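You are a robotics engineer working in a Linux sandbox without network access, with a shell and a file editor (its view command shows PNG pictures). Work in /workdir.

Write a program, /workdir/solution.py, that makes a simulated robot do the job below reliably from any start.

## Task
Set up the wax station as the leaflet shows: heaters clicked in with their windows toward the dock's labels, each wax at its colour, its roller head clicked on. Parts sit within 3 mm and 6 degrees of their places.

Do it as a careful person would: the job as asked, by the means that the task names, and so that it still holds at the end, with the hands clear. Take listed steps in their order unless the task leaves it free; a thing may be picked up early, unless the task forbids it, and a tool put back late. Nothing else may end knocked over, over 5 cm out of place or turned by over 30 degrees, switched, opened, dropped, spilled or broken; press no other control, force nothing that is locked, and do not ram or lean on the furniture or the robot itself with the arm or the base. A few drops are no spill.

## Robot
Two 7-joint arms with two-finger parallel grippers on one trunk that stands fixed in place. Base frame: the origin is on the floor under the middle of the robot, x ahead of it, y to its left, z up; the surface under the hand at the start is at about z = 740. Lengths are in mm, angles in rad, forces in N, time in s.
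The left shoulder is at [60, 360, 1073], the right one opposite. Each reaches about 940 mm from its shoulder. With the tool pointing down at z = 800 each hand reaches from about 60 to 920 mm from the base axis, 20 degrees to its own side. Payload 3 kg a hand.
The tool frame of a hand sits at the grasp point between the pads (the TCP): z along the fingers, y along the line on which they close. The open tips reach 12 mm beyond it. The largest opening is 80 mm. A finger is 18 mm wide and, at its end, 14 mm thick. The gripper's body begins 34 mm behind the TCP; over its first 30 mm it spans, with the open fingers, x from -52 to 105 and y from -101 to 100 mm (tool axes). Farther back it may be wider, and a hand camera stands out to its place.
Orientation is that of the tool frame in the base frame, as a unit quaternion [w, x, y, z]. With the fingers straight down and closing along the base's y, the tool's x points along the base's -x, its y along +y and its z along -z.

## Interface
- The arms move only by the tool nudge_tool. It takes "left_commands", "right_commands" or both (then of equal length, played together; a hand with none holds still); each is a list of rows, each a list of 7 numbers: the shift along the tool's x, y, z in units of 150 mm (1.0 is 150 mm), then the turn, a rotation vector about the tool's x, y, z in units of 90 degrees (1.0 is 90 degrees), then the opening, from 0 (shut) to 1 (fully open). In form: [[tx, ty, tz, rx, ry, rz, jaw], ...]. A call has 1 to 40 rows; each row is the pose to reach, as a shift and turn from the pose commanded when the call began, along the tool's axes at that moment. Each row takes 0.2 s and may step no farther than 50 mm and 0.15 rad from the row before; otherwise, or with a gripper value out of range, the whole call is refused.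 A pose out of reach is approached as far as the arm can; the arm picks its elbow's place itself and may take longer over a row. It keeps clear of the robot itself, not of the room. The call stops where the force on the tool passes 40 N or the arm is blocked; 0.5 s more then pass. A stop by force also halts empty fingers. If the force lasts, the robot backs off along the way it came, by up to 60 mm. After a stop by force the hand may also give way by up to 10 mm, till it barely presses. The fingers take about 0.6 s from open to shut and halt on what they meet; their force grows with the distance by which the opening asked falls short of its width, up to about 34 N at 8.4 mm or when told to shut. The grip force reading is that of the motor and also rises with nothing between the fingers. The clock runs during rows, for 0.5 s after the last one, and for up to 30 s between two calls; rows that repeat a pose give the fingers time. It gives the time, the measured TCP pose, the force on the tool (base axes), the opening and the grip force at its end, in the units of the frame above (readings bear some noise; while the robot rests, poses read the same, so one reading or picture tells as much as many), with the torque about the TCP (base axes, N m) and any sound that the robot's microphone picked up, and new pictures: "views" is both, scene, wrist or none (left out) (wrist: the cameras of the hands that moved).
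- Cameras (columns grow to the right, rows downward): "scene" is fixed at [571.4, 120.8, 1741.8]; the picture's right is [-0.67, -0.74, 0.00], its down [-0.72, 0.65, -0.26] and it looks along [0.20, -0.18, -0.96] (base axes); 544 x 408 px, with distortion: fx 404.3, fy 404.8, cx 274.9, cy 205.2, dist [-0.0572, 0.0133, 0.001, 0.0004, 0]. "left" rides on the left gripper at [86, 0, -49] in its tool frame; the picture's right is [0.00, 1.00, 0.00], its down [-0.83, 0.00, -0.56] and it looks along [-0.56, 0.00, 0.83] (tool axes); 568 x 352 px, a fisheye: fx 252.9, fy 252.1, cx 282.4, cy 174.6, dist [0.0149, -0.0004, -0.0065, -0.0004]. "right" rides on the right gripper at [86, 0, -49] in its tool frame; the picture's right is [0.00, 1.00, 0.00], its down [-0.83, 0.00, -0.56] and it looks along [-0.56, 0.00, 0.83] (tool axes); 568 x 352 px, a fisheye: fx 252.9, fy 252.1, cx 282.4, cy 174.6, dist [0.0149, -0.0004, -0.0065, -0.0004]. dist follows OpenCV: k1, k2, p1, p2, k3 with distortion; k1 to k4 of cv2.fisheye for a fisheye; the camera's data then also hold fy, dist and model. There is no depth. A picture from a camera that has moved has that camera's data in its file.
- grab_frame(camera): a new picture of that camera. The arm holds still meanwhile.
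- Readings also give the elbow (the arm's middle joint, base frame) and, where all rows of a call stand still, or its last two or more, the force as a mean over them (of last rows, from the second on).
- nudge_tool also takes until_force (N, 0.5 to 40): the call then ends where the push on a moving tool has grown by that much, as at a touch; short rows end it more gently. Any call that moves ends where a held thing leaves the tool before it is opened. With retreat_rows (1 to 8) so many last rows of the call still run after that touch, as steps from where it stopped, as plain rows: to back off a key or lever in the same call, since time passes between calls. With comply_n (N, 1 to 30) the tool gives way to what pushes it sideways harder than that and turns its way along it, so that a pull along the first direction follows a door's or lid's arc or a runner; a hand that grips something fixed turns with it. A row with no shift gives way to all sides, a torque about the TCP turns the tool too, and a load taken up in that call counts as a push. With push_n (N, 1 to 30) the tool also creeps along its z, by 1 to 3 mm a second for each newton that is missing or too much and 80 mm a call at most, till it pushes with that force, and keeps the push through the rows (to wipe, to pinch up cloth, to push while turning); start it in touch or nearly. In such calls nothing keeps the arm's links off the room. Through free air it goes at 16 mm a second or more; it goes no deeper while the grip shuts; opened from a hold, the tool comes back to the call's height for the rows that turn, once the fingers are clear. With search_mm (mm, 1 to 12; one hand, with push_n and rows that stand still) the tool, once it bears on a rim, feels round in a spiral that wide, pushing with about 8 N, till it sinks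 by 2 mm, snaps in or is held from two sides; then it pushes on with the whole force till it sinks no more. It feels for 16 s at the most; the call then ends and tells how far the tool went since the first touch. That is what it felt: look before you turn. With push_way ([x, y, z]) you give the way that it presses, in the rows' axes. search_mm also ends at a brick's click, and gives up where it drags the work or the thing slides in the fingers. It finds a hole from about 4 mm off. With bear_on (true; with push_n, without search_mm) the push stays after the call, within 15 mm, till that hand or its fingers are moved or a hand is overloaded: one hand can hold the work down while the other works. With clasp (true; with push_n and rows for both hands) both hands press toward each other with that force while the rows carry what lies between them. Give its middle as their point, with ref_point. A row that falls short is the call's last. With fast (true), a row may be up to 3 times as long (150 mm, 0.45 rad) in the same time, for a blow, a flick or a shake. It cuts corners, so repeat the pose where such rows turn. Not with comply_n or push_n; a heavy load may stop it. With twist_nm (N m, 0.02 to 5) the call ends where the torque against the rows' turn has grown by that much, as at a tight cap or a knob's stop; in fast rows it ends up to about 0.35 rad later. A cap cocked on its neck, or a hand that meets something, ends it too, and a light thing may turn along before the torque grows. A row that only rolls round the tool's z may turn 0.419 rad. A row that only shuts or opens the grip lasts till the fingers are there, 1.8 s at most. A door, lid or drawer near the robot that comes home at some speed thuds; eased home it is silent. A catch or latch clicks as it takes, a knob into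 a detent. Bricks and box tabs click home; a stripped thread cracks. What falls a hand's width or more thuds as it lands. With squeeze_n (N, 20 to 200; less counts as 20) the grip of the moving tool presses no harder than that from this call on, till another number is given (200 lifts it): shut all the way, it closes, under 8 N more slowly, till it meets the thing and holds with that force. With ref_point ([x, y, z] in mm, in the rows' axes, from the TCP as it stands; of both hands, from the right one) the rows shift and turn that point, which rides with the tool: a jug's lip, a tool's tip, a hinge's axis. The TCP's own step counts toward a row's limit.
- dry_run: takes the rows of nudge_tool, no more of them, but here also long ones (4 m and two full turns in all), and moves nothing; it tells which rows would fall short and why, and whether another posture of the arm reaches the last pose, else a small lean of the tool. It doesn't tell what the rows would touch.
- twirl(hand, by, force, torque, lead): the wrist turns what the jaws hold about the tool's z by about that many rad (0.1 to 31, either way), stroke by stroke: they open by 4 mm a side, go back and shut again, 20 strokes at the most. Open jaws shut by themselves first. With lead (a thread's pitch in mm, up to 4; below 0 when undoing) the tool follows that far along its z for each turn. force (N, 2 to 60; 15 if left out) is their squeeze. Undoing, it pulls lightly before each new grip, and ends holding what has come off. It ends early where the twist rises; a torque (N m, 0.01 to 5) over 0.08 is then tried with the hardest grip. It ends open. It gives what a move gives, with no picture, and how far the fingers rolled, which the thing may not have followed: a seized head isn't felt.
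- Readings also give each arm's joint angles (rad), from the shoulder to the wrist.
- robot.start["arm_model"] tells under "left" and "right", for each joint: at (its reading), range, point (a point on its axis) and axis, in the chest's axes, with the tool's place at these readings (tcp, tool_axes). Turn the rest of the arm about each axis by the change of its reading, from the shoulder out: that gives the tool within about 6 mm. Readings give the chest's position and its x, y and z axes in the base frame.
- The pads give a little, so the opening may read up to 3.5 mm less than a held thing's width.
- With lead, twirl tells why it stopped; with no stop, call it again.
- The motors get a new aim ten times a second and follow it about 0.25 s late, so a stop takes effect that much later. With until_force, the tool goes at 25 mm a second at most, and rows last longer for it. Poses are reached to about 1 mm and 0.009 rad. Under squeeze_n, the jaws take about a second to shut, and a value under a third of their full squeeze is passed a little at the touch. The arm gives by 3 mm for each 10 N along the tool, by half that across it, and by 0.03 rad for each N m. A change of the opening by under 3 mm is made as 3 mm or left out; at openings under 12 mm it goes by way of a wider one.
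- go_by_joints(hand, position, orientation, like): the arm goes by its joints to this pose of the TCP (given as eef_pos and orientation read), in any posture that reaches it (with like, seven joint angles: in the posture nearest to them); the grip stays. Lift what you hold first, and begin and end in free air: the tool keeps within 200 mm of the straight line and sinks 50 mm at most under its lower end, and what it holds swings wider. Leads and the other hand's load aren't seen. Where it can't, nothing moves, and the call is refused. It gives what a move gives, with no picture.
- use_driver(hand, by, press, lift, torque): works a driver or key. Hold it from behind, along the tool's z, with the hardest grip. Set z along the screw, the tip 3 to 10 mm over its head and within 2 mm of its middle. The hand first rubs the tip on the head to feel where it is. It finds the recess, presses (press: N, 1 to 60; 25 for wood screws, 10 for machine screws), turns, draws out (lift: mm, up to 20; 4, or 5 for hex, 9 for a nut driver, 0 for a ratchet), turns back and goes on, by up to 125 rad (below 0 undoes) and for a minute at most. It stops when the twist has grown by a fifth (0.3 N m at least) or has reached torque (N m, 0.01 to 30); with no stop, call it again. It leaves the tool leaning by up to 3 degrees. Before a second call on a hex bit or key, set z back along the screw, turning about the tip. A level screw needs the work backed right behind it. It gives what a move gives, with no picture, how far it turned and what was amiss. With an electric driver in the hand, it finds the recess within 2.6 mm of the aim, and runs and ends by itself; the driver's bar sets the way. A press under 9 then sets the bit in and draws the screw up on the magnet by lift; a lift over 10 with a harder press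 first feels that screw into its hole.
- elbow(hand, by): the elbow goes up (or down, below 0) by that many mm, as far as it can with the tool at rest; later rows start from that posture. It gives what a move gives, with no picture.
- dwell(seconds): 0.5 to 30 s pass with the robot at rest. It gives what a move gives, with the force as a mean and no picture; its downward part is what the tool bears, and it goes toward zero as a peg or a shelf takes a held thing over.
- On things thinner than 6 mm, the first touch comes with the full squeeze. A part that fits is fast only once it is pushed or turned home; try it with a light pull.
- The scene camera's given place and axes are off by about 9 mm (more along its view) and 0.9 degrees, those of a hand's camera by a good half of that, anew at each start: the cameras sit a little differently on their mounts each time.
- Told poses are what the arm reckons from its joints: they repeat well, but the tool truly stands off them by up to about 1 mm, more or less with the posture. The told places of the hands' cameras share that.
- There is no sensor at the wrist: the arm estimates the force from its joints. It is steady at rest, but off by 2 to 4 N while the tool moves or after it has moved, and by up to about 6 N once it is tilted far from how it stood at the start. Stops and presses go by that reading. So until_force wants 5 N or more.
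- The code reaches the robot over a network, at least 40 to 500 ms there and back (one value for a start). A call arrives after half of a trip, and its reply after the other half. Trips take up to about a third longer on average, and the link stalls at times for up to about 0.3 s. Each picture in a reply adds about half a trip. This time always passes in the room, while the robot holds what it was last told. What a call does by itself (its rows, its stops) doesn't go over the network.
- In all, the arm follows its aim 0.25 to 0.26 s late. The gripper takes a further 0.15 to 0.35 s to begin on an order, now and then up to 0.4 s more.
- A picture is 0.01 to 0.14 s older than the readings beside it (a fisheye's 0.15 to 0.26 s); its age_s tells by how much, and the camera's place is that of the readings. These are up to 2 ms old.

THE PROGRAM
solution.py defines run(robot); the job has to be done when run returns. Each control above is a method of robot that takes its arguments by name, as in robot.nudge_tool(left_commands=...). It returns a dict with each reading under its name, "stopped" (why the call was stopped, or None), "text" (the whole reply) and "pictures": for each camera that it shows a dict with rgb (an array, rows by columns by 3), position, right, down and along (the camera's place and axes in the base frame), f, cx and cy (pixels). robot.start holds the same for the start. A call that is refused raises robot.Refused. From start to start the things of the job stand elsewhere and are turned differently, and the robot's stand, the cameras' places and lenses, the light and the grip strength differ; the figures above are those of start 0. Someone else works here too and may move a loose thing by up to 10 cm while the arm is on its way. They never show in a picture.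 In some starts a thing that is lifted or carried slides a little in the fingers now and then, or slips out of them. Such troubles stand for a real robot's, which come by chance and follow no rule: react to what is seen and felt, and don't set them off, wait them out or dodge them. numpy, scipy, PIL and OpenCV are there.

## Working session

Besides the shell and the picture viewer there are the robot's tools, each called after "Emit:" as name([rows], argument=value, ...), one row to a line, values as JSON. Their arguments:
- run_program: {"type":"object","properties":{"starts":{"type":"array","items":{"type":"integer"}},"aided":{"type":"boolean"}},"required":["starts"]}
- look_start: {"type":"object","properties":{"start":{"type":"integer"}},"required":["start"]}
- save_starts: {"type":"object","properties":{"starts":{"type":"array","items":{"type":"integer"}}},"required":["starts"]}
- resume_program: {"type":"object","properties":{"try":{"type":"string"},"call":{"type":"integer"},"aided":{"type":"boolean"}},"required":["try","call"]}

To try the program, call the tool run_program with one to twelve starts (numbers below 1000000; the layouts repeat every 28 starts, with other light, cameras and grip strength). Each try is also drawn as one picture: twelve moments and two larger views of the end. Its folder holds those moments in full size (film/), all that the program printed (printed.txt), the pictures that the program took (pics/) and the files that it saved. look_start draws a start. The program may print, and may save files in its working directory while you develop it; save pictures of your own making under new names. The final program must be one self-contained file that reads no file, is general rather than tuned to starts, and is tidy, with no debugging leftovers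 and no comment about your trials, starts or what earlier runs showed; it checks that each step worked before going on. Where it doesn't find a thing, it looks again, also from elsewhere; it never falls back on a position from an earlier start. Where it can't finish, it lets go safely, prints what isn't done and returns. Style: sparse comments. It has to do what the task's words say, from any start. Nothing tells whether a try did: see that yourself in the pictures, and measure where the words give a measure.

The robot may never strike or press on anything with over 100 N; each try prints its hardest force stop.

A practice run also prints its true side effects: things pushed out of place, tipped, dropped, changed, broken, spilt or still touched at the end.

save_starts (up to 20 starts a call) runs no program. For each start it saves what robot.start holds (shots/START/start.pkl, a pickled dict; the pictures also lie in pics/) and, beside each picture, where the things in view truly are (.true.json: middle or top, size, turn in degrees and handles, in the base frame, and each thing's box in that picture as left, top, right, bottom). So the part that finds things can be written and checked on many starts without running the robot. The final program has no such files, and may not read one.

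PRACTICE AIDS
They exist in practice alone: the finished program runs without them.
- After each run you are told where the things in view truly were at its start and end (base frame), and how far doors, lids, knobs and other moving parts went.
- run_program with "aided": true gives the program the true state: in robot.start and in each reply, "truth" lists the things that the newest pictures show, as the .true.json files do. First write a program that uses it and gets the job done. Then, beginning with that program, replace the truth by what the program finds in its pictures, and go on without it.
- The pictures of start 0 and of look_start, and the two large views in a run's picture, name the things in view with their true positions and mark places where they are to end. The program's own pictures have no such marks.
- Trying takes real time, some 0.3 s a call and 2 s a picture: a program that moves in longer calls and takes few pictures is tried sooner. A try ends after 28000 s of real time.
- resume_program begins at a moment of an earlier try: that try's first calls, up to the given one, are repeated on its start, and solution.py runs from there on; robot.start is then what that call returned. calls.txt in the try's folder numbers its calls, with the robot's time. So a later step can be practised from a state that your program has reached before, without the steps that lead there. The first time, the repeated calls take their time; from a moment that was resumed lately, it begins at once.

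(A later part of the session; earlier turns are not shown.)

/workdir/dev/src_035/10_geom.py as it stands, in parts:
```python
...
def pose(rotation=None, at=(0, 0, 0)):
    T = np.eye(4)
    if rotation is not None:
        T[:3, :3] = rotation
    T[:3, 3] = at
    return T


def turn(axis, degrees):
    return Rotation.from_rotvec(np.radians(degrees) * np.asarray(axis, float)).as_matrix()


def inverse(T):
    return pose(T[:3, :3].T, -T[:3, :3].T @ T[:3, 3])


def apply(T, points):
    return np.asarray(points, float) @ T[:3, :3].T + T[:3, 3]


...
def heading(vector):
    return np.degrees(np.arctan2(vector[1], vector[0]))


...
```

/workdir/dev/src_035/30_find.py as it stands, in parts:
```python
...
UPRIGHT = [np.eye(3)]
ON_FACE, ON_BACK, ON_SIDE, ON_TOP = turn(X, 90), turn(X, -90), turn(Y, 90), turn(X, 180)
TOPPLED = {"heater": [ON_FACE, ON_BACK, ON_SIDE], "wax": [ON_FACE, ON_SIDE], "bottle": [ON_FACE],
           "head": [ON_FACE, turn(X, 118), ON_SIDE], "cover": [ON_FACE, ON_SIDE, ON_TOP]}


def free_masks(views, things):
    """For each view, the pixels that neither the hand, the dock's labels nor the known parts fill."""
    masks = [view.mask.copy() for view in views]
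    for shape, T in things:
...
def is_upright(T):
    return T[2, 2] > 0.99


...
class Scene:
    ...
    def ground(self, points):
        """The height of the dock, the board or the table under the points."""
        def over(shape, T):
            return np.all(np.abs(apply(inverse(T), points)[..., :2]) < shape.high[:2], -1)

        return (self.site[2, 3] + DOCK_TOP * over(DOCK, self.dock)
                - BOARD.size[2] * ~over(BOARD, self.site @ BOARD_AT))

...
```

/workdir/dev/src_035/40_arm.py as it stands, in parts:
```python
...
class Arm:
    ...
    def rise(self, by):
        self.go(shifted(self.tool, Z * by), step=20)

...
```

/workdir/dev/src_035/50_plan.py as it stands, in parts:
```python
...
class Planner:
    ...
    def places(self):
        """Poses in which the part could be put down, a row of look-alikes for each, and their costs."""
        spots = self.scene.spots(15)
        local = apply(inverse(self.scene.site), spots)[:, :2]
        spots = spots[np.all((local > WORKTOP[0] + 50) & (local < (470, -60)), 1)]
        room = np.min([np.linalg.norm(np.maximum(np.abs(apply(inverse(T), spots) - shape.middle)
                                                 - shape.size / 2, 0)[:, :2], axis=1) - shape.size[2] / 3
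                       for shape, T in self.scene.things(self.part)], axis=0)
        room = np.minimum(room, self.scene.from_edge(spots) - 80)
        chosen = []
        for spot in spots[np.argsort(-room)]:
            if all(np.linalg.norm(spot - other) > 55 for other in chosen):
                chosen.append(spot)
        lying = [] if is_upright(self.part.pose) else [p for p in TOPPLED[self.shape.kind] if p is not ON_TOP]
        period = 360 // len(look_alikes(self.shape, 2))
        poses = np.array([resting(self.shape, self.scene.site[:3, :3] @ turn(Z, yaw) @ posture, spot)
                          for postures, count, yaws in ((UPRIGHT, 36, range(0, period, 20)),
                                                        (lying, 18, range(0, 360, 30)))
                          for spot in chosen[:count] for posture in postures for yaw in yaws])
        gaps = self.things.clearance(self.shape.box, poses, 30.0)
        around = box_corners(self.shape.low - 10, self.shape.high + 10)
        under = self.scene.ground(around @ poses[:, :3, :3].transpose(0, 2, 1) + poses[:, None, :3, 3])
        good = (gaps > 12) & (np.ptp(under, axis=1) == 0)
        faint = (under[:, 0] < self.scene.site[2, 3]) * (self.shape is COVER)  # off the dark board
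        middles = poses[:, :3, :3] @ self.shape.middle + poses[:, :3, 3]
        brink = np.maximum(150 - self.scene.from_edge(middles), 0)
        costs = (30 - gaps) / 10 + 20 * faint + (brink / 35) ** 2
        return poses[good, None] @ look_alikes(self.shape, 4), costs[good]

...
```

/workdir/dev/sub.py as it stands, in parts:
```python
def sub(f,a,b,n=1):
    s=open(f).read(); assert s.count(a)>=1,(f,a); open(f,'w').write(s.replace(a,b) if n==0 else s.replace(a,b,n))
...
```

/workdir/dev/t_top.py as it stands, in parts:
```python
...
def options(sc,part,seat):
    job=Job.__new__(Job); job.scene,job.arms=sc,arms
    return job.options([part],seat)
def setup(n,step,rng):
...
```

```bash
cd /workdir; sed -n 1,330p dev/src/60_job.py
```

```text
# ---------------------------------------------------------------- the job

# Looks for the left hand, in the dock's frame: x, y, z, tilt, spin. The right hand mirrors them.
SURVEY = [(-200, -215, 250, 0, 0), (-40, -130, 205, 0, 0), (-120, -60, 195, 10, -60),
          (-100, -50, 195, 15, -110), (-50, -20, 160, 40, -180), (-60, -190, 270, 34, -180),
          (-250, -190, 270, 34, -180), (-400, -190, 270, 34, -180)]
TALLEST = 116.0
FINGER_DROP = 15.0  # how far a tilted hand's fingertips reach below its grasp point
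SLIDE = 15.0  # how far a carried part may have slid down in the fingers

# For each kind: what must be there first, what it sits in and how high; how far above its seat it
# enters, is lowered to in the grip, and is surely in; how far before the seat both show well;
# whether it clicks; the opening for pressing on its top.
Seating = collections.namedtuple(
    "Seating", "after base height entry lowest inside look_from snaps press_opening")
SEATING = {"heater": Seating(None, None, 18.0, 18.0, 8, 14.8, 45, True, 42),
           "wax": Seating("heater", "heater", 8.0, 92.0, 22, 70, 65, False, 13),
           "head": Seating("wax", "wax", 107.6, 8.4, -8, None, 40, True, 0),
           "cover": Seating("head", "heater", 100.0, 43.6, -8, 10, 45, False, 20),
           "bottle": Seating(None, None, 18.0, 18.0, -8, 10, 65, False, 0)}
NUDGES = [(0, 0), (0, 0), (0, 1.4), (0, -1.4), (1.3, 0), (-1.3, 0), (0, 2.8), (0, -2.8)]
STEPS = [*((HEATER, colour) for colour in ("green", "yellow", "pink")),
         *((shapes[colour], colour) for shapes in (WAX, HEAD) for colour in WAXES),
         *((COVER, colour) for colour in WAXES), (BOTTLE, "blue")]


class Job:
    def __init__(self, robot):
        self.arms = [Arm(robot, "left"), Arm(robot, "right")]
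        self.scene = None
        self.stacks = {colour: {} for colour in SLOT_X}
        self.failed, self.dock_lost = [], False

    # -------------------------------------------------- getting about

    def park(self, arm):
        if arm.off(arm.rest)[0] > 30:
            arm.go(at_height(arm.tool, max(arm.tool[2, 3], 990)), arm.rest, within=30)
        if arm.is_wound_up():
            arm.unwind()

    def use(self, arm):
        for other in self.arms:
            if other is not arm or arm.is_wound_up() and not arm.load:
                self.park(other)

    def clear_heights(self, arm, tools, part, held, margin):
        """For each tool pose, the height from which on the hand and its load are clear of all."""
        heights = self.scene.site[2, 3] + np.arange(0, 400, margin / 2)
        things = Obstacles(boxes_of(self.scene.things(part)) + self.scene.floor())
        tools = np.array([at_height(T, z) for T in tools for z in heights])
        boxes = hand_boxes(width_in(part.shape, inverse(held)))
        gaps = np.minimum(arm_clearance(arm, things, boxes, tools, margin),
                          things.clearance(part.shape.box, tools @ held, margin))
        return np.max((heights + margin / 2) * (gaps.reshape(-1, len(heights)) < margin), axis=1)

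    def route(self, arm, start, goal):
        """Up from the start and over everything nearby, to above the goal."""
        corners = np.vstack([box_corners(*box) for box in hand_boxes(OPEN)])
        path = [start] + arm.between(start, goal, 30)
        hangs = max(-(corners @ T[2, :3]).min() for T in path)
        track = np.array([T[:2, 3] for T in path])
        tops = [apply(T, shape.corners)[:, 2].max() for shape, T in self.scene.things()
                if np.linalg.norm(track - T[:2, 3], axis=1).min() < 220]
        level = max(max([self.scene.site[2, 3] + TALLEST, *tops]) + 15 + hangs, goal[2, 3])
        return [at_height(start, max(level, start[2, 3])), at_height(goal, level)]

    def carry_route(self, arm, start, goal, part, held):
        """Like route, with a part in the hand: no higher than the things on the way call for."""
        path = [start] + arm.between(start, goal, 20)
        levels = maximum_filter1d(self.clear_heights(arm, path, part, held, 25), 3)
        levels[[0, -1]] = np.maximum(levels[[0, -1]], (start[2, 3], goal[2, 3]))
        levels = np.minimum(np.maximum.accumulate(levels), np.maximum.accumulate(levels[::-1])[::-1])
        bends = np.r_[1, np.diff(levels, 2), 1]
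        return [at_height(T, z) for T, z, bend in zip(path, levels, bends) if abs(bend) > 0.1]

    def travel(self, arm, goal):
        self.use(arm)
        if arm.load:
            arm.go(*self.carry_route(arm, arm.tool, goal, arm.load, arm.held), step=25, within=6)
        else:
            arm.go(*self.route(arm, arm.tool, goal), within=6)

    def look(self, arm):
        view = arm.look()
        view.balance(self.scene.site)
        return view

    def look_from(self, arm, x, y, z, tilt=34, spin=None):
        dock = self.scene.dock
        axes = attitude(heading(dock[:3, 1]), tilt, 180 if spin is None else spin)
        self.travel(arm, pose(axes, apply(dock, (x, y, z))))
        return self.look(arm)

    # -------------------------------------------------- finding things

    def find_dock(self):
        for x, y in ((660, 60), (660, -60), (600, 260), (600, -260), (760, 0)):
            arm = self.arms[y < 0]
            self.use(arm)
            arm.go(pose(DOWN, (x, y, 1010)), within=10)
            dock = rough_dock([arm.look()])
            if dock is not None:
                return pose(turn(Z, heading(dock[:3, 0])), dock[:3, 3])
        raise Setback("the dock wasn't found")

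    def survey(self):
        if restore(self): return  #DBG
        for arm in self.arms[::-1]:
            self.park(arm)
        self.scene = Scene(self.find_dock())
        views = [self.look_from(arm, x * arm.side, y, z, tilt, spin * arm.side)
                 for arm in self.arms for x, y, z, tilt, spin in SURVEY]
        self.scene = Scene(calibrate(views, self.scene.dock, 10))
        self.scene = Scene(calibrate(views, self.feel_height(self.arms[1]), 0.02))
        log('dock',self.scene.dock[:3,3],heading(self.scene.dock[:3,0]),[untwist(a.camera.error) for a in self.arms])  #DBG
        for view in views:
            view.balance(self.scene.site)
        self.find_in(views, self.scene.parts)

    def feel_height(self, arm):
        """Touches the dock's top. Gives the dock's pose with the height that was felt."""
        dock = self.scene.dock
        tool = dock @ pose(at=(80, -25, DOCK_TOP + FINGER_DROP)) @ hold(40, 0)
        arm.jaw = 20
        arm.go(at_height(arm.tool, tool[2, 3] + 180), shifted(tool, Z * 180))
        arm.lower(shifted(tool, Z * 10), step=25)
        arm.lower(shifted(tool, -Z * 20), step=2)
        arm.push(5)
        error = arm.tool[2, 3] - tool[2, 3]
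        arm.rise(180)
        return shifted(dock, Z * error) if abs(error) < 8 else dock

    def find_in(self, views, parts):
        for part in parts:
            T, sureness = self.scene.search(part.shape, views, self.scene.things())
            log('search',part.name,'%.2f'%sureness,compare(part.shape,T))  #DBG
            if sureness > 0.3:
                part.pose, part.found, part.evidence[:] = T, True, 0
                part.orient(views, self.scene.things(part))
                log('  oriented',part.evidence,compare(part.shape,part.pose))  #DBG

    def look_around(self, point):
        x, y, _ = apply(inverse(self.scene.dock), point)
        x, y = np.clip(x, -380, 420), np.clip(y - 70, -260, -90)
        arm = self.arms[int(x > 0)]
        return [self.look_from(arm, x + dx, y + dy, z) for dx, dy, z in
                ((-80, 0, 250), (80, 0, 250), (0, 50, 220), (0, -50, 220))]

    def look_everywhere(self):
        return [self.look_from(self.arms[int(x > 0)], x, y, 270) for x, y in
                ((-350, -200), (-200, -110), (-60, -210), (60, -110), (220, -210), (400, -150))]

    def find_dock_again(self):
        motion, support = self.scene.dock_motion(self.look_around(self.scene.dock[:3, 3]))
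        if support < 0.35:
            motion, support = self.scene.dock_motion(self.look_everywhere())
        if support < 0.35:
            raise Setback("the dock wasn't found")
        self.scene.move_dock(motion)
        log('NOTE dock again',self.scene.dock[:3,3],heading(self.scene.dock[:3,0]))  #DBG
        self.dock_lost = False

    def find_missing(self):
        if self.dock_lost:
            self.find_dock_again()

        def missing():
            return [p for p in self.scene.parts if not p.found and p.shape is not TRAY and p.searches < 3]

        while missing():
            part = missing()[0]
            near = part.pose is not None and part.searches != 1
            views = self.look_around(part.pose[:3, 3]) if near else self.look_everywhere()
            if near:
                self.confirm_around(part.pose[:3, 3], views)
            self.find_in(views, missing())
            part.searches = 0 if part.found else part.searches + 1

    def confirm_around(self, point, views):
        """Looks again at the loose things that a fall there may have knocked."""
        for part in self.scene.known():
            if not part.seated and np.linalg.norm(part.pose[:2, 3] - point[:2]) < 130:
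                T, sureness = self.scene.refine(part.shape, part.pose, views, self.scene.things(part))
                log('  confirm',part.name,'%.2f'%sureness,compare(part.shape,T))  #DBG
                part.found = sureness > 0.4
                if part.found:
                    part.pose = T

    def notice_changes(self, view, part):
        """Marks the loose things that this view doesn't show where they were. Tells if there are any."""
        changed = False
        for other in self.scene.known(part):
            if not other.seated and other.shape is not TRAY:
                rest = [(DOCK, self.scene.dock), (part.shape, part.pose)]
                rest += [(p.shape, p.pose) for p in self.scene.known(part) if p is not other]
                score, area = agreement(other.shape, other.pose[None], [view], free_masks([view], rest))
                if area[0] > 0.1 and score[0] < 0.3*area[0]: log('      doubt',other.name,'%.2f %.2f'%(score[0]/area[0],area[0]))  #DBG
                if area[0] > 0.1 and score[0] < -0.3 * area[0] and other.pose[2, 2] > -0.9:
                    other.found, changed = False, True
        return changed

    def check_openings(self, heater):
        """Looks at a heater's faces till it is plain which end is open and which side has the window."""
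        for k, opening in enumerate(OPENINGS):
            middle, normal = apply(heater.pose, HEATER.middle), heater.pose[:3, :3] @ opening.normal
            for outward, arm in itertools.product((normal, -normal), self.arms):
                tool = pose(attitude(0, 0, heading(-outward)),
                            middle + outward * (abs(HEATER.size @ opening.normal) / 2 + 22) + Z * 120)
                if (heater.evidence[k] < 0.6 and abs(normal[2]) < 0.7
                        and np.isfinite(awkwardness(arm, tool[None])[0])):
                    self.travel(arm, tool)
                    heater.orient([self.look(arm)], self.scene.things(heater))
                    log('  openings',heater.evidence,compare(HEATER,heater.pose))  #DBG

    # -------------------------------------------------- taking and putting down

    def confirm(self, part, view):
        """Corrects the part's pose by a view from close by, unless something else hides it there."""
        shape, others, before = part.shape, self.scene.things(part), part.pose
        points = apply(before, shape.paint[0][:100])
        shown = np.mean(view.shows(view.project(points)) & ~hidden(view.pose[:3, 3], points, others, ()))
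        T, sureness = self.scene.refine(shape, before, [view], others)
        log('  before grip',part.name,'%.2f shown %.2f'%(sureness,shown),'moved',T[:3,3]-part.pose[:3,3],compare(shape,T))  #DBG
        part.found = sureness > 0.3 or shown < 0.5
        if sureness > 0.3:
            part.pose = T
            part.orient([view], others)
        if self.notice_changes(view, part) or not part.found or degrees_between(before, part.pose) > 90:
            raise Setback("things aren't where they were")

    def pick(self, part, move):
        """Grips the part and lifts it gently."""
        arm, shape = move.arm, part.shape
        width = width_in(shape, move.grasp)
        part.pose, arm.jaw = move.start, opening_for(shape, move.grasp, move.skew)
        above = apply(part.pose, shape.corners)[:, 2].max() + FINGER_DROP + 12
        self.travel(arm, at_height(move.grip(part.pose), above + 35))
        for approach in (arm.sink, arm.go):
            self.confirm(part, self.look(arm))
            tool = move.grip(part.pose)
            approach(at_height(tool, above), within=1.5)
        arm.lower(tool)
        if arm.off(tool)[0] < 4:
            arm.set_jaw(0, squeeze_n=20 if shape is COVER else 200)
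        if abs(arm.opening + 1 - width) > 4:
            part.found = False
            raise Setback(f"the {part.name} wasn't gripped")
        arm.load, arm.held = part, inverse(move.grasp)
        arm.go(shifted(arm.tool, Z * 25), step=8)

    def check_hold(self, view, arm, margin=0.15):
        """Finds how the held part sits in the fingers. A slide has to fit better by the margin."""
        shape = arm.load.shape

        def fitted(slide, swing, slack=(4, 0.4, 4, 0.5, 6, 0.5), reaches=(12, 8, 5, 3, 2, 2)):
            T = shifted(view.tool @ pose(turn(Y, swing)) @ arm.held, -Z * slide)
            found = fit([(shape, T)], [view], view.tool, slack, reaches)
            return (found.support - 0.3) * found.length, found.support, found.motion @ T

        _, support, T = fitted(0, 0, (1.5, 0.4, 1.5, 0.3, 0.05, 0.3), (4, 3, 2, 2))
        note = '%.2f' % support  #DBG
        for swings in ((0,), (-20, -10, 10, 20)):
            _, better, slid = max((fitted(slide, swing) for slide in (0, 5, 10, 15) for swing in swings),
                                  key=lambda found: found[0])
            note += ' %.2f' % better + ' SLID' * int(better > support + margin)  #DBG
            if better > support + margin:
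                support, T = better, slid
            if support > 0.45:
                log('  in hand',arm.load.name,note,'change',fmt(inverse(view.tool@arm.held)@T),compare(shape,T))  #DBG
                arm.held = inverse(view.tool) @ T
                return
        log('  in hand',arm.load.name,note,'UNSEEN')  #DBG

    def clings(self, part, view, rise):
        """Tells whether a part that was let go has risen with one of the fingers."""
        def support(shift, slack):
            T = shifted(part.pose, shift)
            frame = pose(view.tool[:3, :3], apply(T, part.shape.middle))
            return fit([(part.shape, T)], [view], frame, slack, (8, 5, 3, 2, 2), others).support

        others = self.scene.things(part)
        hanging = max(support(Z * rise + view.tool[:3, 1] * side, (3, 3, 3, 4, 4, 4)) for side in (-6, 6))
        log('  clings? %.2f rests %.2f'%(hanging,support(0, (3, 3, 1, 1, 1, 4))))  #DBG
        return hanging > max(support(0, (3, 3, 1, 1, 1, 4)), 0.35)

    def shed(self, arm, part, rise):
        """Frees a part that clings to a finger, by pressing it on the table while opening further."""
        above = arm.tool
        for _ in range(3):
            if not self.clings(part, self.look(arm), rise):
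                break
            log('NOTE clings',part.name)  #DBG
            if not arm.lower(shifted(above, -Z * (rise + 8)), 6, step=3):
                arm.push(12)
                arm.jaw = min(arm.jaw + 12, OPEN)
                arm.push(12, 3)
            arm.go(above, step=20)

    def put_down(self, arm, place):
        part, hover = arm.load, shifted(place, Z * (SLIDE + 6))
        self.travel(arm, arm.carrying(hover))
        arm.sink(arm.carrying(hover))
        self.check_hold(self.look(arm), arm)
        arm.go(arm.carrying(hover), within=1.5)
        arm.lower(arm.carrying(shifted(place, -Z * 8)), 6)
        if arm.off(arm.carrying(place))[0] > 7:
            raise Setback(f"there is no room to put the {part.name} down")
        arm.let_go(12)
        part.pose = place
        arm.rise(30)
        if part.shape is COVER:
            self.shed(arm, part, 30)

    def shove(self, part):
        """Pushes a part out of a tight place with the fingertips. Tells whether that could be done."""
        for _, arm, start, end in Planner(self.scene, self.arms, part).shoves()[:6]:
            self.use(arm)
            if arm.reaches([*self.route(arm, arm.tool, start), start, end]):
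                log('NOTE shove',part.name,arm.name,start[:3,3],end[:3,3],start[:3,2])  #DBG
                arm.jaw = 0
                self.travel(arm, start)
                if arm.lower(start, step=10):
                    arm.move(end, step=5, until_force=8)
                part.pose = shifted(part.pose, (arm.tool - start)[:3, 3] * (1, 1, 0))
                arm.rise(50)
                return True
        return False
```

```bash
cd /workdir; sed -n 331,620p dev/src/60_job.py
```

```text
    # -------------------------------------------------- seating

    def seat_of(self, kind, colour):
        base = SEATING[kind].base
        under = self.stacks[colour][base].pose if base else self.scene.dock @ pose(at=(SLOT_X[colour], 5, 0))
        return shifted(under, Z * SEATING[kind].height)

    def check_seat(self, view, arm, colour):
        """Follows the dock, which slides easily, and what stands in it."""
        stack = list(self.stacks[colour].values())
        group = [(p.shape, p.pose) for p in stack] or [(DOCK, self.scene.dock)]
        others = [(p.shape, p.pose) for p in self.scene.known() if p.seated and p not in stack]
        seat = self.seat_of(arm.load.shape.kind, colour)
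        motion, support, *_ = fit(group, [view], seat, (3, 3, 0.1, 0.02, 0.02, 1), (8, 5, 3, 2, 2),
                                  others + [(arm.load.shape, view.tool @ arm.held)])
        log('  seat seen %.2f'%support,fmt(inverse(seat)@motion@seat))  #DBG
        if support < 0.3:
            self.dock_lost = True
            raise Setback("the seat isn't where it was")
        self.scene.move_dock(motion)

    def sight(self, arm, colour, tool, margin):
        """Looks at the held part and its seat together."""
        slid = inverse(tool) @ shifted(tool @ arm.held, -Z * SLIDE)
        clear = max(self.clear_heights(arm, [tool], arm.load, held, 5)[0] for held in (arm.held, slid))
        arm.sink(at_height(tool, max(tool[2, 3], clear)))
        view = self.look(arm)
        self.check_hold(view, arm, margin)
        self.check_seat(view, arm, colour)

    def insert(self, arm, colour, spun):
        """Takes the held part as far into its seat as the grip allows. Gives the way that is left."""
        kind, gripped = arm.load.shape.kind, arm.held
        how = SEATING[kind]

        def over(height, nudge=(0, 0)):
            return arm.carrying(self.seat_of(kind, colour) @ pose(at=(*nudge, height)) @ spun)

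        def left():
            return arm.tool[2, 3] - over(0)[2, 3]

        self.travel(arm, over(how.entry + 25, (0, -how.look_from)))
        for attempt, nudge in enumerate(NUDGES):
            if nudge == (0, 0):
                before = over(how.entry + 8, (0, 12 * attempt - how.look_from))
                if attempt:
                    self.travel(arm, before)
                self.sight(arm, colour, before, 0.15 if not attempt else 1 if kind == "head" else 0.05)
                level = max(left(), how.entry + 8)
                arm.go(at_height(arm.tool, over(level)[2, 3]), over(level), step=20)
            arm.go(over(how.entry + 4, nudge), within=0.8, step=20)
            arm.lower(over(how.lowest, nudge))
            log('  lowered: left %.1f'%left(),truth_of(arm,arm.load.shape,arm.tool@arm.held))  #DBG
            if kind == "head" and 3 < left() < how.entry + 4:  # a head binds almost at once
                arm.push(18, 29, 3)
            elif kind == "head":  # the touch tells better than a picture how far it has slid
                T = arm.tool @ gripped
                slide = np.clip(T[2, 3] - self.seat_of(kind, colour)[2, 3] - how.entry + 1.5, 0, SLIDE)
                arm.held = inverse(arm.tool) @ shifted(T, -Z * slide)
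                log('NOTE felt slide %.1f'%slide)  #DBG
            elif kind == "wax" and left() < how.entry - 3.2:
                arm.move(shifted(arm.tool, Z * (how.lowest - left())), step=6, comply_n=3, until_force=33)
                arm.push(3)
            elif kind in ("cover", "bottle") and 2 < left() < how.entry - 3.2:
                arm.push(12, 3)
            if arm.clicked if kind == "head" else -6 < left() < how.inside:
                if kind == "heater":  # the fingers have no room to open between two heaters
                    arm.go(shifted(arm.tool, Z * (13.5 - left())))
                log('  released: left %.1f'%left(),arm.clicked,truth_of(arm,arm.load.shape,arm.tool@arm.held))  #DBG
                return left()
            arm.go(at_height(arm.tool, over(how.entry + 8)[2, 3]), step=20)
        raise Setback(f"the {arm.load.name} didn't go in")

    def press(self, arm, part, firmly=False):
        """Presses on the part's top with the fingertips. Gives how far it stands above its seat."""
        home = pose(arm.tool[:3, :3], apply(part.pose, Z * (part.shape.high[2] + FINGER_DROP)))
        arm.go(at_height(home, max(arm.tool[2, 3], home[2, 3] + 20)))
        arm.set_jaw(SEATING[part.shape.kind].press_opening)
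        touched = not arm.lower(shifted(home, -Z * 10), step=3)
        if touched and not firmly:
            arm.push(4)
        left = (arm.push_home() if touched and firmly else arm.tool[2, 3]) - home[2, 3]
        log('  pressed: left %.1f'%left,arm.clicked,truth_of(arm,part.shape,part.pose))  #DBG
        arm.rise(30)
        return left

    def shows_in_seat(self, part, view, highest=0.0):
        """Tells whether the view shows the part in its seat, or at most so far above it."""
        shape, others = part.shape, [(p.shape, p.pose) for p in self.scene.known(part)]
        for height in np.arange(0, highest + 4, 8):
            T = shifted(part.pose, Z * height)
            motion, support, *_ = fit([(shape, T)], [view], T, (1.5, 1.5, 4, 1, 1, 1), (5, 3, 2, 2), others)
            points, normals, colours = shape.paint
            tops = (normals[:, 2] > 0.5) & (colours != COLOURS.index("clear"))
            rows, columns = pixel_indices(view, apply(motion @ T, points[tops]))
            coloured = view.colours[rows, columns, colours[tops]][view.mask[rows, columns] > 0]
            log('  in seat',part.name,height,'%.2f'%support,'%.2f'%np.r_[coloured,0.5].mean(),(motion@T-T)[:3,3])  #DBG
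            if (support > 0.55 and np.r_[coloured, 0.5].mean() > 0.3
                    and np.linalg.norm((motion @ T - T)[:2, 3]) < 4):
                return True
        return False

    def seat(self, arm, colour, end):
        part, kind = arm.load, arm.load.shape.kind
        how = SEATING[kind]
        spun = inverse(self.seat_of(kind, colour)) @ end
        arm.clicked = False
        try:
            left = max(self.insert(arm, colour, spun), 0)
            arm.let_go(5)
        except Slip:
            log('SETBACK',_sys.exc_info()[1],'at',part.pose[:3,3])  #DBG
            if np.linalg.norm(part.pose[:2, 3] - self.seat_of(kind, colour)[:2, 3]) > 10:
                raise
            left = how.entry
        part.pose, part.found = self.seat_of(kind, colour) @ spun, False
        if kind == "head" and not arm.clicked:  # pressed from above it would cock, so it is gripped anew
            part.pose, part.found = shifted(part.pose, Z * how.entry), True
            raise Slip(f"the {part.name} was left loose on its wax")
        for rise in (55 if kind == "wax" else 40, 30):
            arm.rise(rise)
            if self.shows_in_seat(part, self.look(arm), left):
                break
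        else:
            left = self.press(arm, part)
        for presses in range(4):
            if left < -2.5:
                self.stacks[colour].pop(kind, None)
                part.found = part.seated = False
                raise Setback(f"the {part.name} isn't in its seat")
            part.found, part.seated, self.stacks[colour][kind] = True, True, part
            part.home = arm.clicked if how.snaps else left < 2.2
            if part.home or presses == 3:
                break
            left = self.press(arm, part, firmly=True)

    # -------------------------------------------------- the steps

    def reachable(self, part, move):
        arm, held = move.arm, inverse(move.grasp)
        self.use(arm)
        start, end = move.grip(move.start), move.end @ move.grasp
        entry = shifted(end, Z * (SEATING[part.shape.kind].entry + 8 if move.seats else 15))
        return arm.reaches([*self.route(arm, arm.tool, start), start,
                            *self.carry_route(arm, start, entry, part, held), end])

    def options(self, parts, seat):
        """Moves that bring one of the parts closer to the seat, the best first."""
        planners = [(part, Planner(self.scene, self.arms, part)) for part in parts]
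        for tier in (Planner.direct, Planner.by_spot):
            moves = [(move, part) for part, planner in planners for move in tier(planner, seat)[:6]]
            yield from sorted(moves, key=lambda option: option[0].cost)
        for part, planner in planners:
            for other, blocked in planner.blockers(seat):
                for move in Planner(self.scene, self.arms, other).aside(blocked)[:6]:
                    yield move, other

    def choose(self, shape, colour):
        """The best move that an arm can make and that hasn't failed before, with its part."""
        parts = [p for p in self.scene.known() if p.shape is shape and not p.seated]
        for part in parts if shape is HEATER else []:
            self.check_openings(part)
        for move, part in self.options(parts, self.seat_of(shape.kind, colour)):
            log('plan',part.name,describe(move))  #DBG
            if not any(map(move.resembles, self.failed)) and self.reachable(part, move):
                return move, part
        self.failed.clear()
        for part in parts:
            if self.shove(part):
                break
        raise Setback(f"no way was found to bring a {shape.kind} to its seat")

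    def advance(self, shape, colour):
        """Makes one move toward seating a part."""
        checkpoint(self)  #DBG
        self.find_missing()
        move, part = self.choose(shape, colour)
        try:
            self.pick(part, move)
            if move.seats:
                self.seat(move.arm, colour, move.end)
            else:
                self.put_down(move.arm, move.end)
        except Setback as setback:
            log('SETBACK',setback)  #DBG
            if not isinstance(setback, Slip) and not self.dock_lost:
                self.failed.append(move)
            self.free_hand(move.arm, move.grip(move.start) @ inverse(move.grasp))

    def free_hand(self, arm, origin):
        """Puts a held part back where it came from, or else down where the hand is."""
        if arm.load:
            with contextlib.suppress(Setback):
                return self.put_down(arm, origin)
            log('SETBACK in putting back')  #DBG
        self.lay_down(arm)

    def lay_down(self, arm):
        if arm.load:
            arm.lower(at_height(arm.tool, self.scene.site[2, 3]), 6)
            arm.load.pose, arm.load.found = arm.tool @ arm.held, False
        arm.let_go(12 if arm.jaw == 0 else 0)
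        arm.rise(40)

    def install(self, shape, colour):
        after, stack, stuck = SEATING[shape.kind].after, self.stacks[colour], 0
        for _ in range(14):
            if shape.kind in stack or after and after not in stack or stuck == 4:
                break
            try:
                self.advance(shape, colour)
            except Setback:
                log('SETBACK outside a move',_sys.exc_info()[1])  #DBG
                stuck += 1
                for part in self.scene.parts:
                    if part.shape is shape and not part.seated:
                        part.found, part.searches = False, 0

    def is_in_seat(self, part, colour):
        """Looks for a part in its seat, and feels for it where the pictures leave a doubt."""
        arm = self.arms[int(SLOT_X[colour] > 0)]
        if any(self.shows_in_seat(part, self.look_from(arm, SLOT_X[colour] + dx, -60, 240))
               for dx in (0, 30, -30)):
            return True
        self.travel(arm, pose(self.scene.dock[:3, :3], part.pose[:3, 3]) @ hold(40, part.shape.high[2] + 40))
        return self.press(arm, part) > -2.5

    def inspect(self):
        """Goes over the station and strikes off what has come away."""
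        for colour, stack in self.stacks.items():
            while stack and not self.is_in_seat(list(stack.values())[-1], colour):
                _, part = stack.popitem()
                part.found = part.seated = False
                log('NOTE missing at inspection',part.name)  #DBG

    def work(self):
        self.survey()
        for _ in range(3):
            for shape, colour in STEPS:
                log('=====',shape.kind,colour)  #DBG
                if shape.kind == STOP_AT: checkpoint(self); return  #DBG
                self.install(shape, colour)
            self.inspect()
            if all(shape.kind in self.stacks[colour] for shape, colour in STEPS):
                break

    def withdraw(self):
        for arm in self.arms:
            try:
                if arm.load:
                    self.lay_down(arm)
                self.park(arm)
            except Setback as setback:
                print(f"Trouble in withdrawing: {setback}.")

    def report(self):
        for shape, colour in STEPS:
            part = self.stacks[colour].get(shape.kind)
            if part is None or not part.home:
                state = "isn't pressed home" if part else "isn't in place"
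                print(f"Not done: the {shape.kind} at the {colour} label {state}.")


def run(robot):
    robot = spy(robot)  #DBG
    job = Job(robot)
    try:
        job.work()
    except Exception as trouble:
        log('NOTE CRASH',__import__('traceback').format_exc()[-600:])  #DBG
        print(f"Stopped: {trouble}.")
    job.withdraw()
    job.report()
```

```bash
cd /workdir; cat dev/sub.py; cat > /tmp/e1.py <<'EOF'
exec(open('/workdir/dev/sub.py').read())
sub(F,'''ON_FACE, ON_BACK, ON_SIDE, ON_TOP = turn(X, 90), turn(X, -90), turn(Y, 90), turn(X, 180)
TOPPLED = {"heater": [ON_FACE, ON_BACK, ON_SIDE], "wax": [ON_FACE, ON_SIDE], "bottle": [ON_FACE],
           "head": [ON_FACE, turn(X, 118), ON_SIDE], "cover": [ON_FACE, ON_SIDE, ON_TOP]}
''','''ON_FACE, ON_BACK, ON_SIDE, ON_TOP = turn(X, 90), turn(X, -90), turn(Y, 90), turn(X, 180)
ON_ROLLER = turn(X, 108)

# How each kind may come to rest after a fall, and how it may then be put down.
TOPPLED = {"heater": [ON_FACE, ON_BACK, ON_SIDE], "wax": [ON_FACE, ON_SIDE], "bottle": [ON_FACE],
           "head": [ON_FACE, ON_ROLLER, ON_SIDE], "cover": [ON_FACE, ON_SIDE, ON_TOP]}
STEADY = dict(TOPPLED, head=[ON_ROLLER], cover=[ON_FACE, ON_SIDE])
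''')
sub(P,'''[p for p in TOPPLED[self.shape.kind] if p is not ON_TOP]''','''STEADY[self.shape.kind]''')
EOF
python3 /tmp/e1.py; grep -n "STEADY" dev/src/*; cat dev/t_top.py; cat dev/drops.py
```

```text
def sub(f,a,b,n=1):
    s=open(f).read(); assert s.count(a)>=1,(f,a); open(f,'w').write(s.replace(a,b) if n==0 else s.replace(a,b,n))
G='/workdir/dev/src/10_geom.py'; V='/workdir/dev/src/20_vision.py'; F='/workdir/dev/src/30_find.py'; J='/workdir/dev/src/60_job.py'; P='/workdir/dev/src/50_plan.py'; A='/workdir/dev/src/40_arm.py'; D='/workdir/dev/debug.py'
def cut(f,a,b,new):
    s=open(f).read(); i=s.index(a); j=s.index(b,i); open(f,'w').write(s[:i]+new+s[j:])
dev/src/30_find.py:12:STEADY = dict(TOPPLED, head=[ON_ROLLER], cover=[ON_FACE, ON_SIDE])
dev/src/50_plan.py:221:        lying = [] if is_upright(self.part.pose) else STEADY[self.shape.kind]
exec(open('/workdir/dev/t_plan.py').read().split("if __name__")[0])
def options(sc,part,seat):
    job=Job.__new__(Job); job.scene,job.arms=sc,arms
    return job.options([part],seat)
def setup(n,step,rng):
    sc=scene_of(n); d=sc.dock; H={'heater':18,'wax':26,'head':133.6,'cover':118,'bottle':18}
    for k,(sh,c) in enumerate(STEPS[:step+1]):
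        p=[p for p in sc.parts if p.shape is sh and not p.seated][0]; seat=d@pose(at=(SLOT_X[c],5,H[sh.kind]))
        if k<step: p.pose,p.seated=seat,True
    for _ in range(500):
        t=rng.uniform(0,0.8); spot=p.pose[:3,3]*(1-t)+t*(seat[:3,3]-X*50)+np.r_[rng.normal(0,30,2),0]
        spot[2]=sc.ground(spot); posts=TOPPLED[sh.kind]; k=rng.integers(len(posts))
        T=resting(sh,turn(Z,rng.uniform(0,360))@posts[k],spot)
        if Obstacles(boxes_of(sc.things(p))).clearance(np.array([(sh.low,sh.high)]),T[None])[0]>1 and spot[0]>610: break
    p.pose=T
    return sc,p,seat,k
if __name__=='__main__':
  for seed in range(int(sys.argv[1]),int(sys.argv[2])):
    rng=np.random.default_rng(seed); n=rng.integers(28); step=rng.integers(13)
    sc,p,seat,k=setup(n,step,rng); t0=time.time(); out=[]; m0=apply(inverse(sc.dock),apply(p.pose,p.shape.middle))[:2]
    for hop in range(6):
        o=next(options(sc,p,seat),None)
        if o is None: out.append('NO PLAN'); break
        m,q=o; out.append('%s%s%.0f'%(m.arm.name[0],'' if q is p else '('+q.shape.kind+')',m.cost)+'s'*bool(m.skew)); q.pose=m.end
        if m.seats: break
    else: out.append('LOOP')
    print(seed,'L%d'%n,p.shape.kind,'post',k,m0.round(),' '.join(out),'%.0fs'%(time.time()-t0),flush=True)

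_send = Arm.send; _dropped = set(); _rng = np.random.default_rng(); DROP = 0.45
def _dropping(self, path, **o):
    if self.load and not o and len(path) >= 6 and id(self.load) not in _dropped:
        _dropped.add(id(self.load))
        if _rng.random() < DROP:
            k = _rng.integers(2, len(path) - 1); rows = self.rows(path[:k + 2])
            for r in rows[k - 1:]: r[6] = float(min(1, (self.opening + 8) / 80))
            self.take(self.robot.nudge_tool(**{self.name + '_commands': rows}, views='none'))
            part, self.load = self.load, None
            part.pose, part.found = self.tool @ self.held, False
            log('  DROPPED', part.name, k, len(path), (path[k] @ self.held)[:3, 3])
            raise Slip('the %s slipped out' % part.name)
    return _send(self, path, **o)
Arm.send = _dropping
```

```bash
cd /workdir; cat dev/t_state.py; cat dev/ev; cat dev/lg; ls runs/036_start12 | head -30; dev/ev runs/036_start12 170 | tail -40
```

```text
exec(open('/workdir/dev/t_plan.py').read().split("if __name__")[0])
st=pickle.load(open(sys.argv[1],'rb')); sc=Scene(st['site']); sc.dock=st['dock']
for p,d in zip(sc.parts,st['parts']): p.__dict__.update(d)
job=Job.__new__(Job); job.scene,job.arms=sc,arms
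job.stacks={c:{k:sc.parts[i] for k,i in s.items()} for c,s in st['stacks'].items()}
part=[p for p in sc.parts if p.name==sys.argv[2]][0]; part.found=True
seat=job.seat_of(part.shape.kind,sys.argv[3])
print([(p.name[:9],apply(p.pose,p.shape.middle).round().tolist()) for p in sc.known() if not p.seated], compare(part.shape,part.pose))
for hop in range(8):
    o=next(job.options([part],seat),None)
    if o is None: print('NO PLAN'); break
    m,q=o; print(q.name,describe(m)); q.pose=m.end
    if m.seats: break
#!/bin/bash
# ev RUN [width]: drops, searches, setbacks and the plans that followed them
/workdir/dev/lg $1 400 | grep -v '^    ' | awk '/^=====/{h=$0; on=0; next} /^plan/{p=$0; next} /DROPPED|SETBACK|NOTE/{on=1; if(h){print h; h=""}} on&&/before grip/&&p{print p; p=""} on&&/DROPPED|SETBACK|search|NOTE|UNSEEN|SLID/{print}' | grep -v "slipped out$" | sed 's/roller //; s/SETBACK/!!/; s/outside a move //; s/to bring a .*//; s/\.[0-9]\([] ]\)/\1/g; s/\.\([] ]\)/\1/g; s/true-me/err/' | awk '!s[substr($0,1,40)]++ || /^(==|!!| DROP)/' | uniq | cut -c1-${2:-130}
#!/bin/bash
grep -v '\[shot' /workdir/runs/$1*/fine.txt | sed "s/'push_way': \[[^]]*\]//; s/stopped in row \([0-9]*\) ([a-z]* hand): /STOP\1 /; s/the force on the tool changed by as much.*/force/; s/; the commanded pose.*//; s/\[ */[/g; s/  */ /g; s/^ \([lr] \)/    \1/" | cut -c1-${2:-190}
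calls.txt
film
film.png
fine.txt
pics
printed.txt
shots.pk
solution.py
state_1011.pk
state_1028.pk
state_1045.pk
state_1072.pk
state_1089.pk
state_1106.pk
state_1123.pk
state_1140.pk
state_1157.pk
state_1174.pk
state_1191.pk
state_1208.pk
state_1225.pk
state_1242.pk
state_1259.pk
state_1276.pk
state_1293.pk
state_135.pk
state_143.pk
state_161.pk
state_192.pk
state_205.pkgrep: /workdir/runs/runs/036_start12*/fine.txt: No such file or directory
```

```bash
cd /workdir/dev; nproc; free -g | head -2; (for r in "0 15" "15 30" "30 45" "45 60"; do python3 t_top.py $r > /tmp/top_${r// /_}.txt 2>&1 & done; wait); cat /tmp/top_*.txt | grep -i "head\|NO PLAN\|LOOP\|Error"
```

```text
2
               total        used        free      shared  buff/cache   available
Mem:               3           0           3           0           0           3
0 L23 head post 2 [-24. -96.] NO PLAN 6s
1 L13 head post 1 [-57. -90.] NO PLAN 5s
6 L12 head post 1 [ -54. -234.] NO PLAN 5s
7 L26 head post 2 [ -91. -152.] r9 r1 3s
16 L15 head post 0 [  34. -198.] NO PLAN 5s
26 L24 head post 1 [  -5. -180.] NO PLAN 4s
38 L6 head post 0 [ -57. -146.] NO PLAN 5s
39 L27 head post 2 [ -42. -128.] r(cover)4 r28s l1 12s
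43 L14 head post 1 [ -97. -212.] NO PLAN 3s
45 L25 head post 2 [  30. -140.] NO PLAN 5s
49 L1 wax post 1 [169. -14.] NO PLAN 6s
52 L27 head post 1 [ -47. -131.] NO PLAN 5s
57 L1 head post 2 [-119. -202.] l7 l2 3s
59 L22 head post 0 [ -16. -231.] r6 r1 4s
```

```bash
cd /workdir; dev/ev 036_start12 170 | tail -30; python3 dev/t_state.py runs/036_start12/state_509.pk "green roller head" green
```

```text
plan honey wax left c1 az -91 t 47^ L574 -> az 40 t 45v L517 h86 to [714 219 748] up skew 0
plan honey wax left c0 az 40 t 40^ L522 -> az 0 t 40^ L645 h90 SEAT
===== wax green
 DROPPED aloe wax 4 20 [756 -207 784]
!! the aloe wax slipped out at [756 -188 786 ]
search aloe wax 0.71 at [749 -218 806] yaw -165 tilt 0 | err [0 -0 -0] yaw 16 tilt 0
plan aloe wax right c0 az 105 t 40^ L641 -> az 0 t 40^ L680 h90 SEAT
===== head pink
 DROPPED pink head 2 14 [653 -31 843]
!! the pink head slipped out at [666 -24 856 ]
search pink head 0.82 at [655 -30 762 ] yaw 82 tilt 0 | err [-0 0 -0 ] yaw -98 tilt 0
plan pink head left c0 az -8 t 40^ L555 -> az 0 t 40^ L668 h18 SEAT
===== head green
 DROPPED green head 9 18 [756 40 830]
!! the green head slipped out at [771 24 829]
search green head 0.60 at [671 60 759] yaw 46 tilt 108 | err [1 2 -1] yaw -134 tilt 108
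plan green head right c27 az -52 t 7^ L660 -> az -90 t 25^ L648 h7 to [760 -246 759] lying skew 15
plan green head right c4 az 90 t 35v L627 -> az 100 t 55^ L614 h16 to [700 -260 748] up skew 0
!! things aren't where they were
search green head 0.70 at [759 -267 757] yaw 1 tilt 109 | err [0 -0 0] yaw -179 tilt 108
plan green head right c12 az 88 t 4v L624 -> az -90 t 15^ L638 h9 to [760 -246 759] lying skew 0
plan green head right c12 az 90 t 5v L625 -> az 60 t 5v L618 h12 to [767 -248 759] lying skew 0
plan green head right c4 az 60 t 35v L577 -> az 100 t 55^ L614 h16 to [700 -260 748] up skew 0
!! the green head wasn't gripped
search green head 0.72 at [759 -264 758] yaw -30 tilt 107 | err [-0 -0 -0] yaw 150 tilt 108
plan green head right c12 az 24 t 3v L618 -> az -90 t 15^ L638 h9 to [760 -246 759] lying skew 0
plan green head right c12 az 60 t 5v L618 -> az 60 t 5v L618 h12 to [767 -248 759] lying skew 0
===== head green
!! there is no room to put the green head down
plan green head right c12 az 60 t 5v L620 -> az 60 t 5v L620 h12 to [767 -233 759] lying skew 0
[('scrap tra', [885.0, -375.0, 752.0]), ('oil bottl', [670.0, -140.0, 804.0]), ('green rol', [772.0, 24.0, 844.0]), ('cover', [725.0, 121.0, 772.0]), ('cover', [735.0, 30.0, 772.0]), ('cover', [710.0, -73.0, 772.0])] at [771.59  24.2  843.8 ] yaw -90 tilt 0
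green roller head right c0.0 az   0 t 40^ L630 -> az   0 t 40^ L676 h18 SEAT
```

```bash
cd /workdir; cat > /tmp/e1.py <<'EOF'
exec(open('/workdir/dev/sub.py').read())
sub(F,'''# How each kind may come to rest after a fall, and how it may then be put down.
''','''# How each kind may come to rest after a fall, and how else than upright it may then be put down.
# A head lies too far over to be stood up in one turn, but it rights itself from a small lean.
''')
sub(F,'''STEADY = dict(TOPPLED, head=[ON_ROLLER], cover=[ON_FACE, ON_SIDE])''','''SET_DOWN = dict(TOPPLED, head=[ON_ROLLER, turn(X, 20)], cover=[ON_FACE, ON_SIDE])''')
sub(P,'STEADY','SET_DOWN')
sub(J,'''        part.pose = place
        arm.rise(30)
''','''        part.pose, part.found = place, part.shape.kind != "head" or is_upright(place)
        arm.rise(30)
''')
EOF
python3 /tmp/e1.py; cd dev
cat > t_head.py <<'EOF'
exec(open('/workdir/dev/t_top.py').read().split("if __name__=='__main__':")[0])
for seed in range(int(sys.argv[1]),int(sys.argv[2])):
    rng=np.random.default_rng(seed); n=rng.integers(28); step=6+rng.integers(3)
    sc,p,seat,k=setup(n,step,rng); t0=time.time(); out=[]; m0=apply(inverse(sc.dock),apply(p.pose,p.shape.middle))[:2]
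    for hop in range(7):
        o=next(options(sc,p,seat),None)
        if o is None: out.append('NO PLAN'); break
        m,q=o; out.append('%s%s%.0f/%.0f'%(m.arm.name[0],'' if q is p else '('+q.shape.kind+')',m.cost,np.degrees(np.arccos(min(1,m.end[2,2]))))+'s'*bool(m.skew)); q.pose=m.end
        if 0.9<q.pose[2,2]<0.99: q.pose=pose(turn(Z,heading(q.pose[:3,0])),(*q.pose[:2,3],sc.ground(q.pose[:3,3])))
        if m.seats: break
    else: out.append('LOOP')
    print(seed,'L%d'%n,p.shape.colour,'post',k,m0.round(),' '.join(out),'%.0fs'%(time.time()-t0),flush=True)
EOF
(for r in "0 20" "20 40"; do python3 t_head.py $r > /tmp/hd_${r// /_}.txt 2>&1 & done; wait); cat /tmp/hd_*.txt
```

```text
0 L23 pink post 0 [  48. -195.] l27/108s l3/20 l0/0 3s
1 L13 pink post 0 [-14. -80.] NO PLAN 2s
2 L23 yellow post 1 [ -58. -153.] l(cover)2/0 l7/20 l0/0 5s
3 L22 yellow post 2 [-102. -162.] r(cover)3/0 l15/0 l1/0 6s
4 L20 green post 2 [-111. -212.] r(cover)2/0 l6/0 r0/0 5s
5 L18 green post 0 [ -95. -173.] l(cover)1/0 r4/20 r0/0 5s
6 L12 pink post 1 [  32. -234.] l14/108 l4/20 l0/0 3s
7 L26 pink post 0 [  64. -159.] l19/20s l0/0 2s
8 L20 yellow post 1 [ -78. -172.] l25/108s l4/20 l0/0 3s
9 L11 green post 1 [-112. -214.] r7/20 r0/0 1s
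10 L21 green post 2 [-109. -198.] r(cover)3/0 l8/0 r1/0 5s
11 L3 yellow post 0 [ -64. -194.] l6/20 l0/0 2s
12 L17 yellow post 1 [ -73. -157.] l(cover)1/0 l25/108s l3/20 l0/0 6s
13 L25 green post 1 [ -82. -175.] r5/20 r0/0 2s
14 L4 green post 1 [   8. -202.] r18/108 r4/20 r0/0 3s
15 L26 green post 2 [-47. -80.] l(cover)2/0 r(cover)2/0 l7/0 r0/0 8s
16 L15 pink post 0 [  34. -198.] l26/108s l3/20 l0/0 3s
17 L20 green post 0 [ -70. -196.] r14/108 r4/20 r0/0 3s
18 L25 pink post 2 [ 37. -91.] r(cover)2/0 l12/0 l4/0 6s
19 L16 pink post 1 [  9. -73.] l(cover)2/0 r(cover)1/0 l18/108 l4/20 l0/0 10s
20 L24 yellow post 1 [ -14. -214.] l15/108 l4/20 l0/0 3s
21 L8 green post 0 [ -96. -178.] l(cover)1/0 r4/20 r0/0 5s
22 L21 pink post 0 [  56. -214.] l16/108 l3/20 l0/0 3s
23 L1 green post 0 [  29. -122.] r(cover)2/0 l6/20 l0/0 5s
24 L10 yellow post 1 [ -55. -185.] l25/108s l4/20 l0/0 3s
25 L14 yellow post 2 [ -73. -148.] NO PLAN 2s
26 L24 pink post 1 [  82. -180.] l25/108s l4/20 l0/0 3s
27 L0 green post 2 [-115. -165.] NO PLAN 2s
28 L18 green post 0 [-104. -169.] l(cover)1/0 r6/20 r0/0 5s
29 L26 yellow post 1 [ -61. -142.] l16/108 l4/20 l0/0 3s
30 L2 yellow post 0 [ -56. -176.] l15/108 l3/20 l0/0 3s
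31 L15 green post 1 [ -91. -173.] l(cover)1/0 l13/108 l5/20 l1/0 6s
32 L24 yellow post 2 [-48. -97.] r(cover)4/0 l25/0s l1/0 5s
33 L24 pink post 2 [   5. -191.] NO PLAN 2s
34 L1 yellow post 1 [ -41. -212.] l9/20 l0/0 2s
35 L2 pink post 1 [ -24. -240.] r11/20 r3/0 1s
36 L10 yellow post 2 [ -54. -159.] l8/0 l2/0 2s
37 L4 green post 0 [-124. -187.] l18/108 l6/20 l3/0 3s
38 L6 pink post 1 [ 28. -86.] r(cover)4/0 r29/108s r4/20 r1/0 7s
39 L27 pink post 0 [ -2. -79.] l18/108 l4/20 l0/0 3s
```

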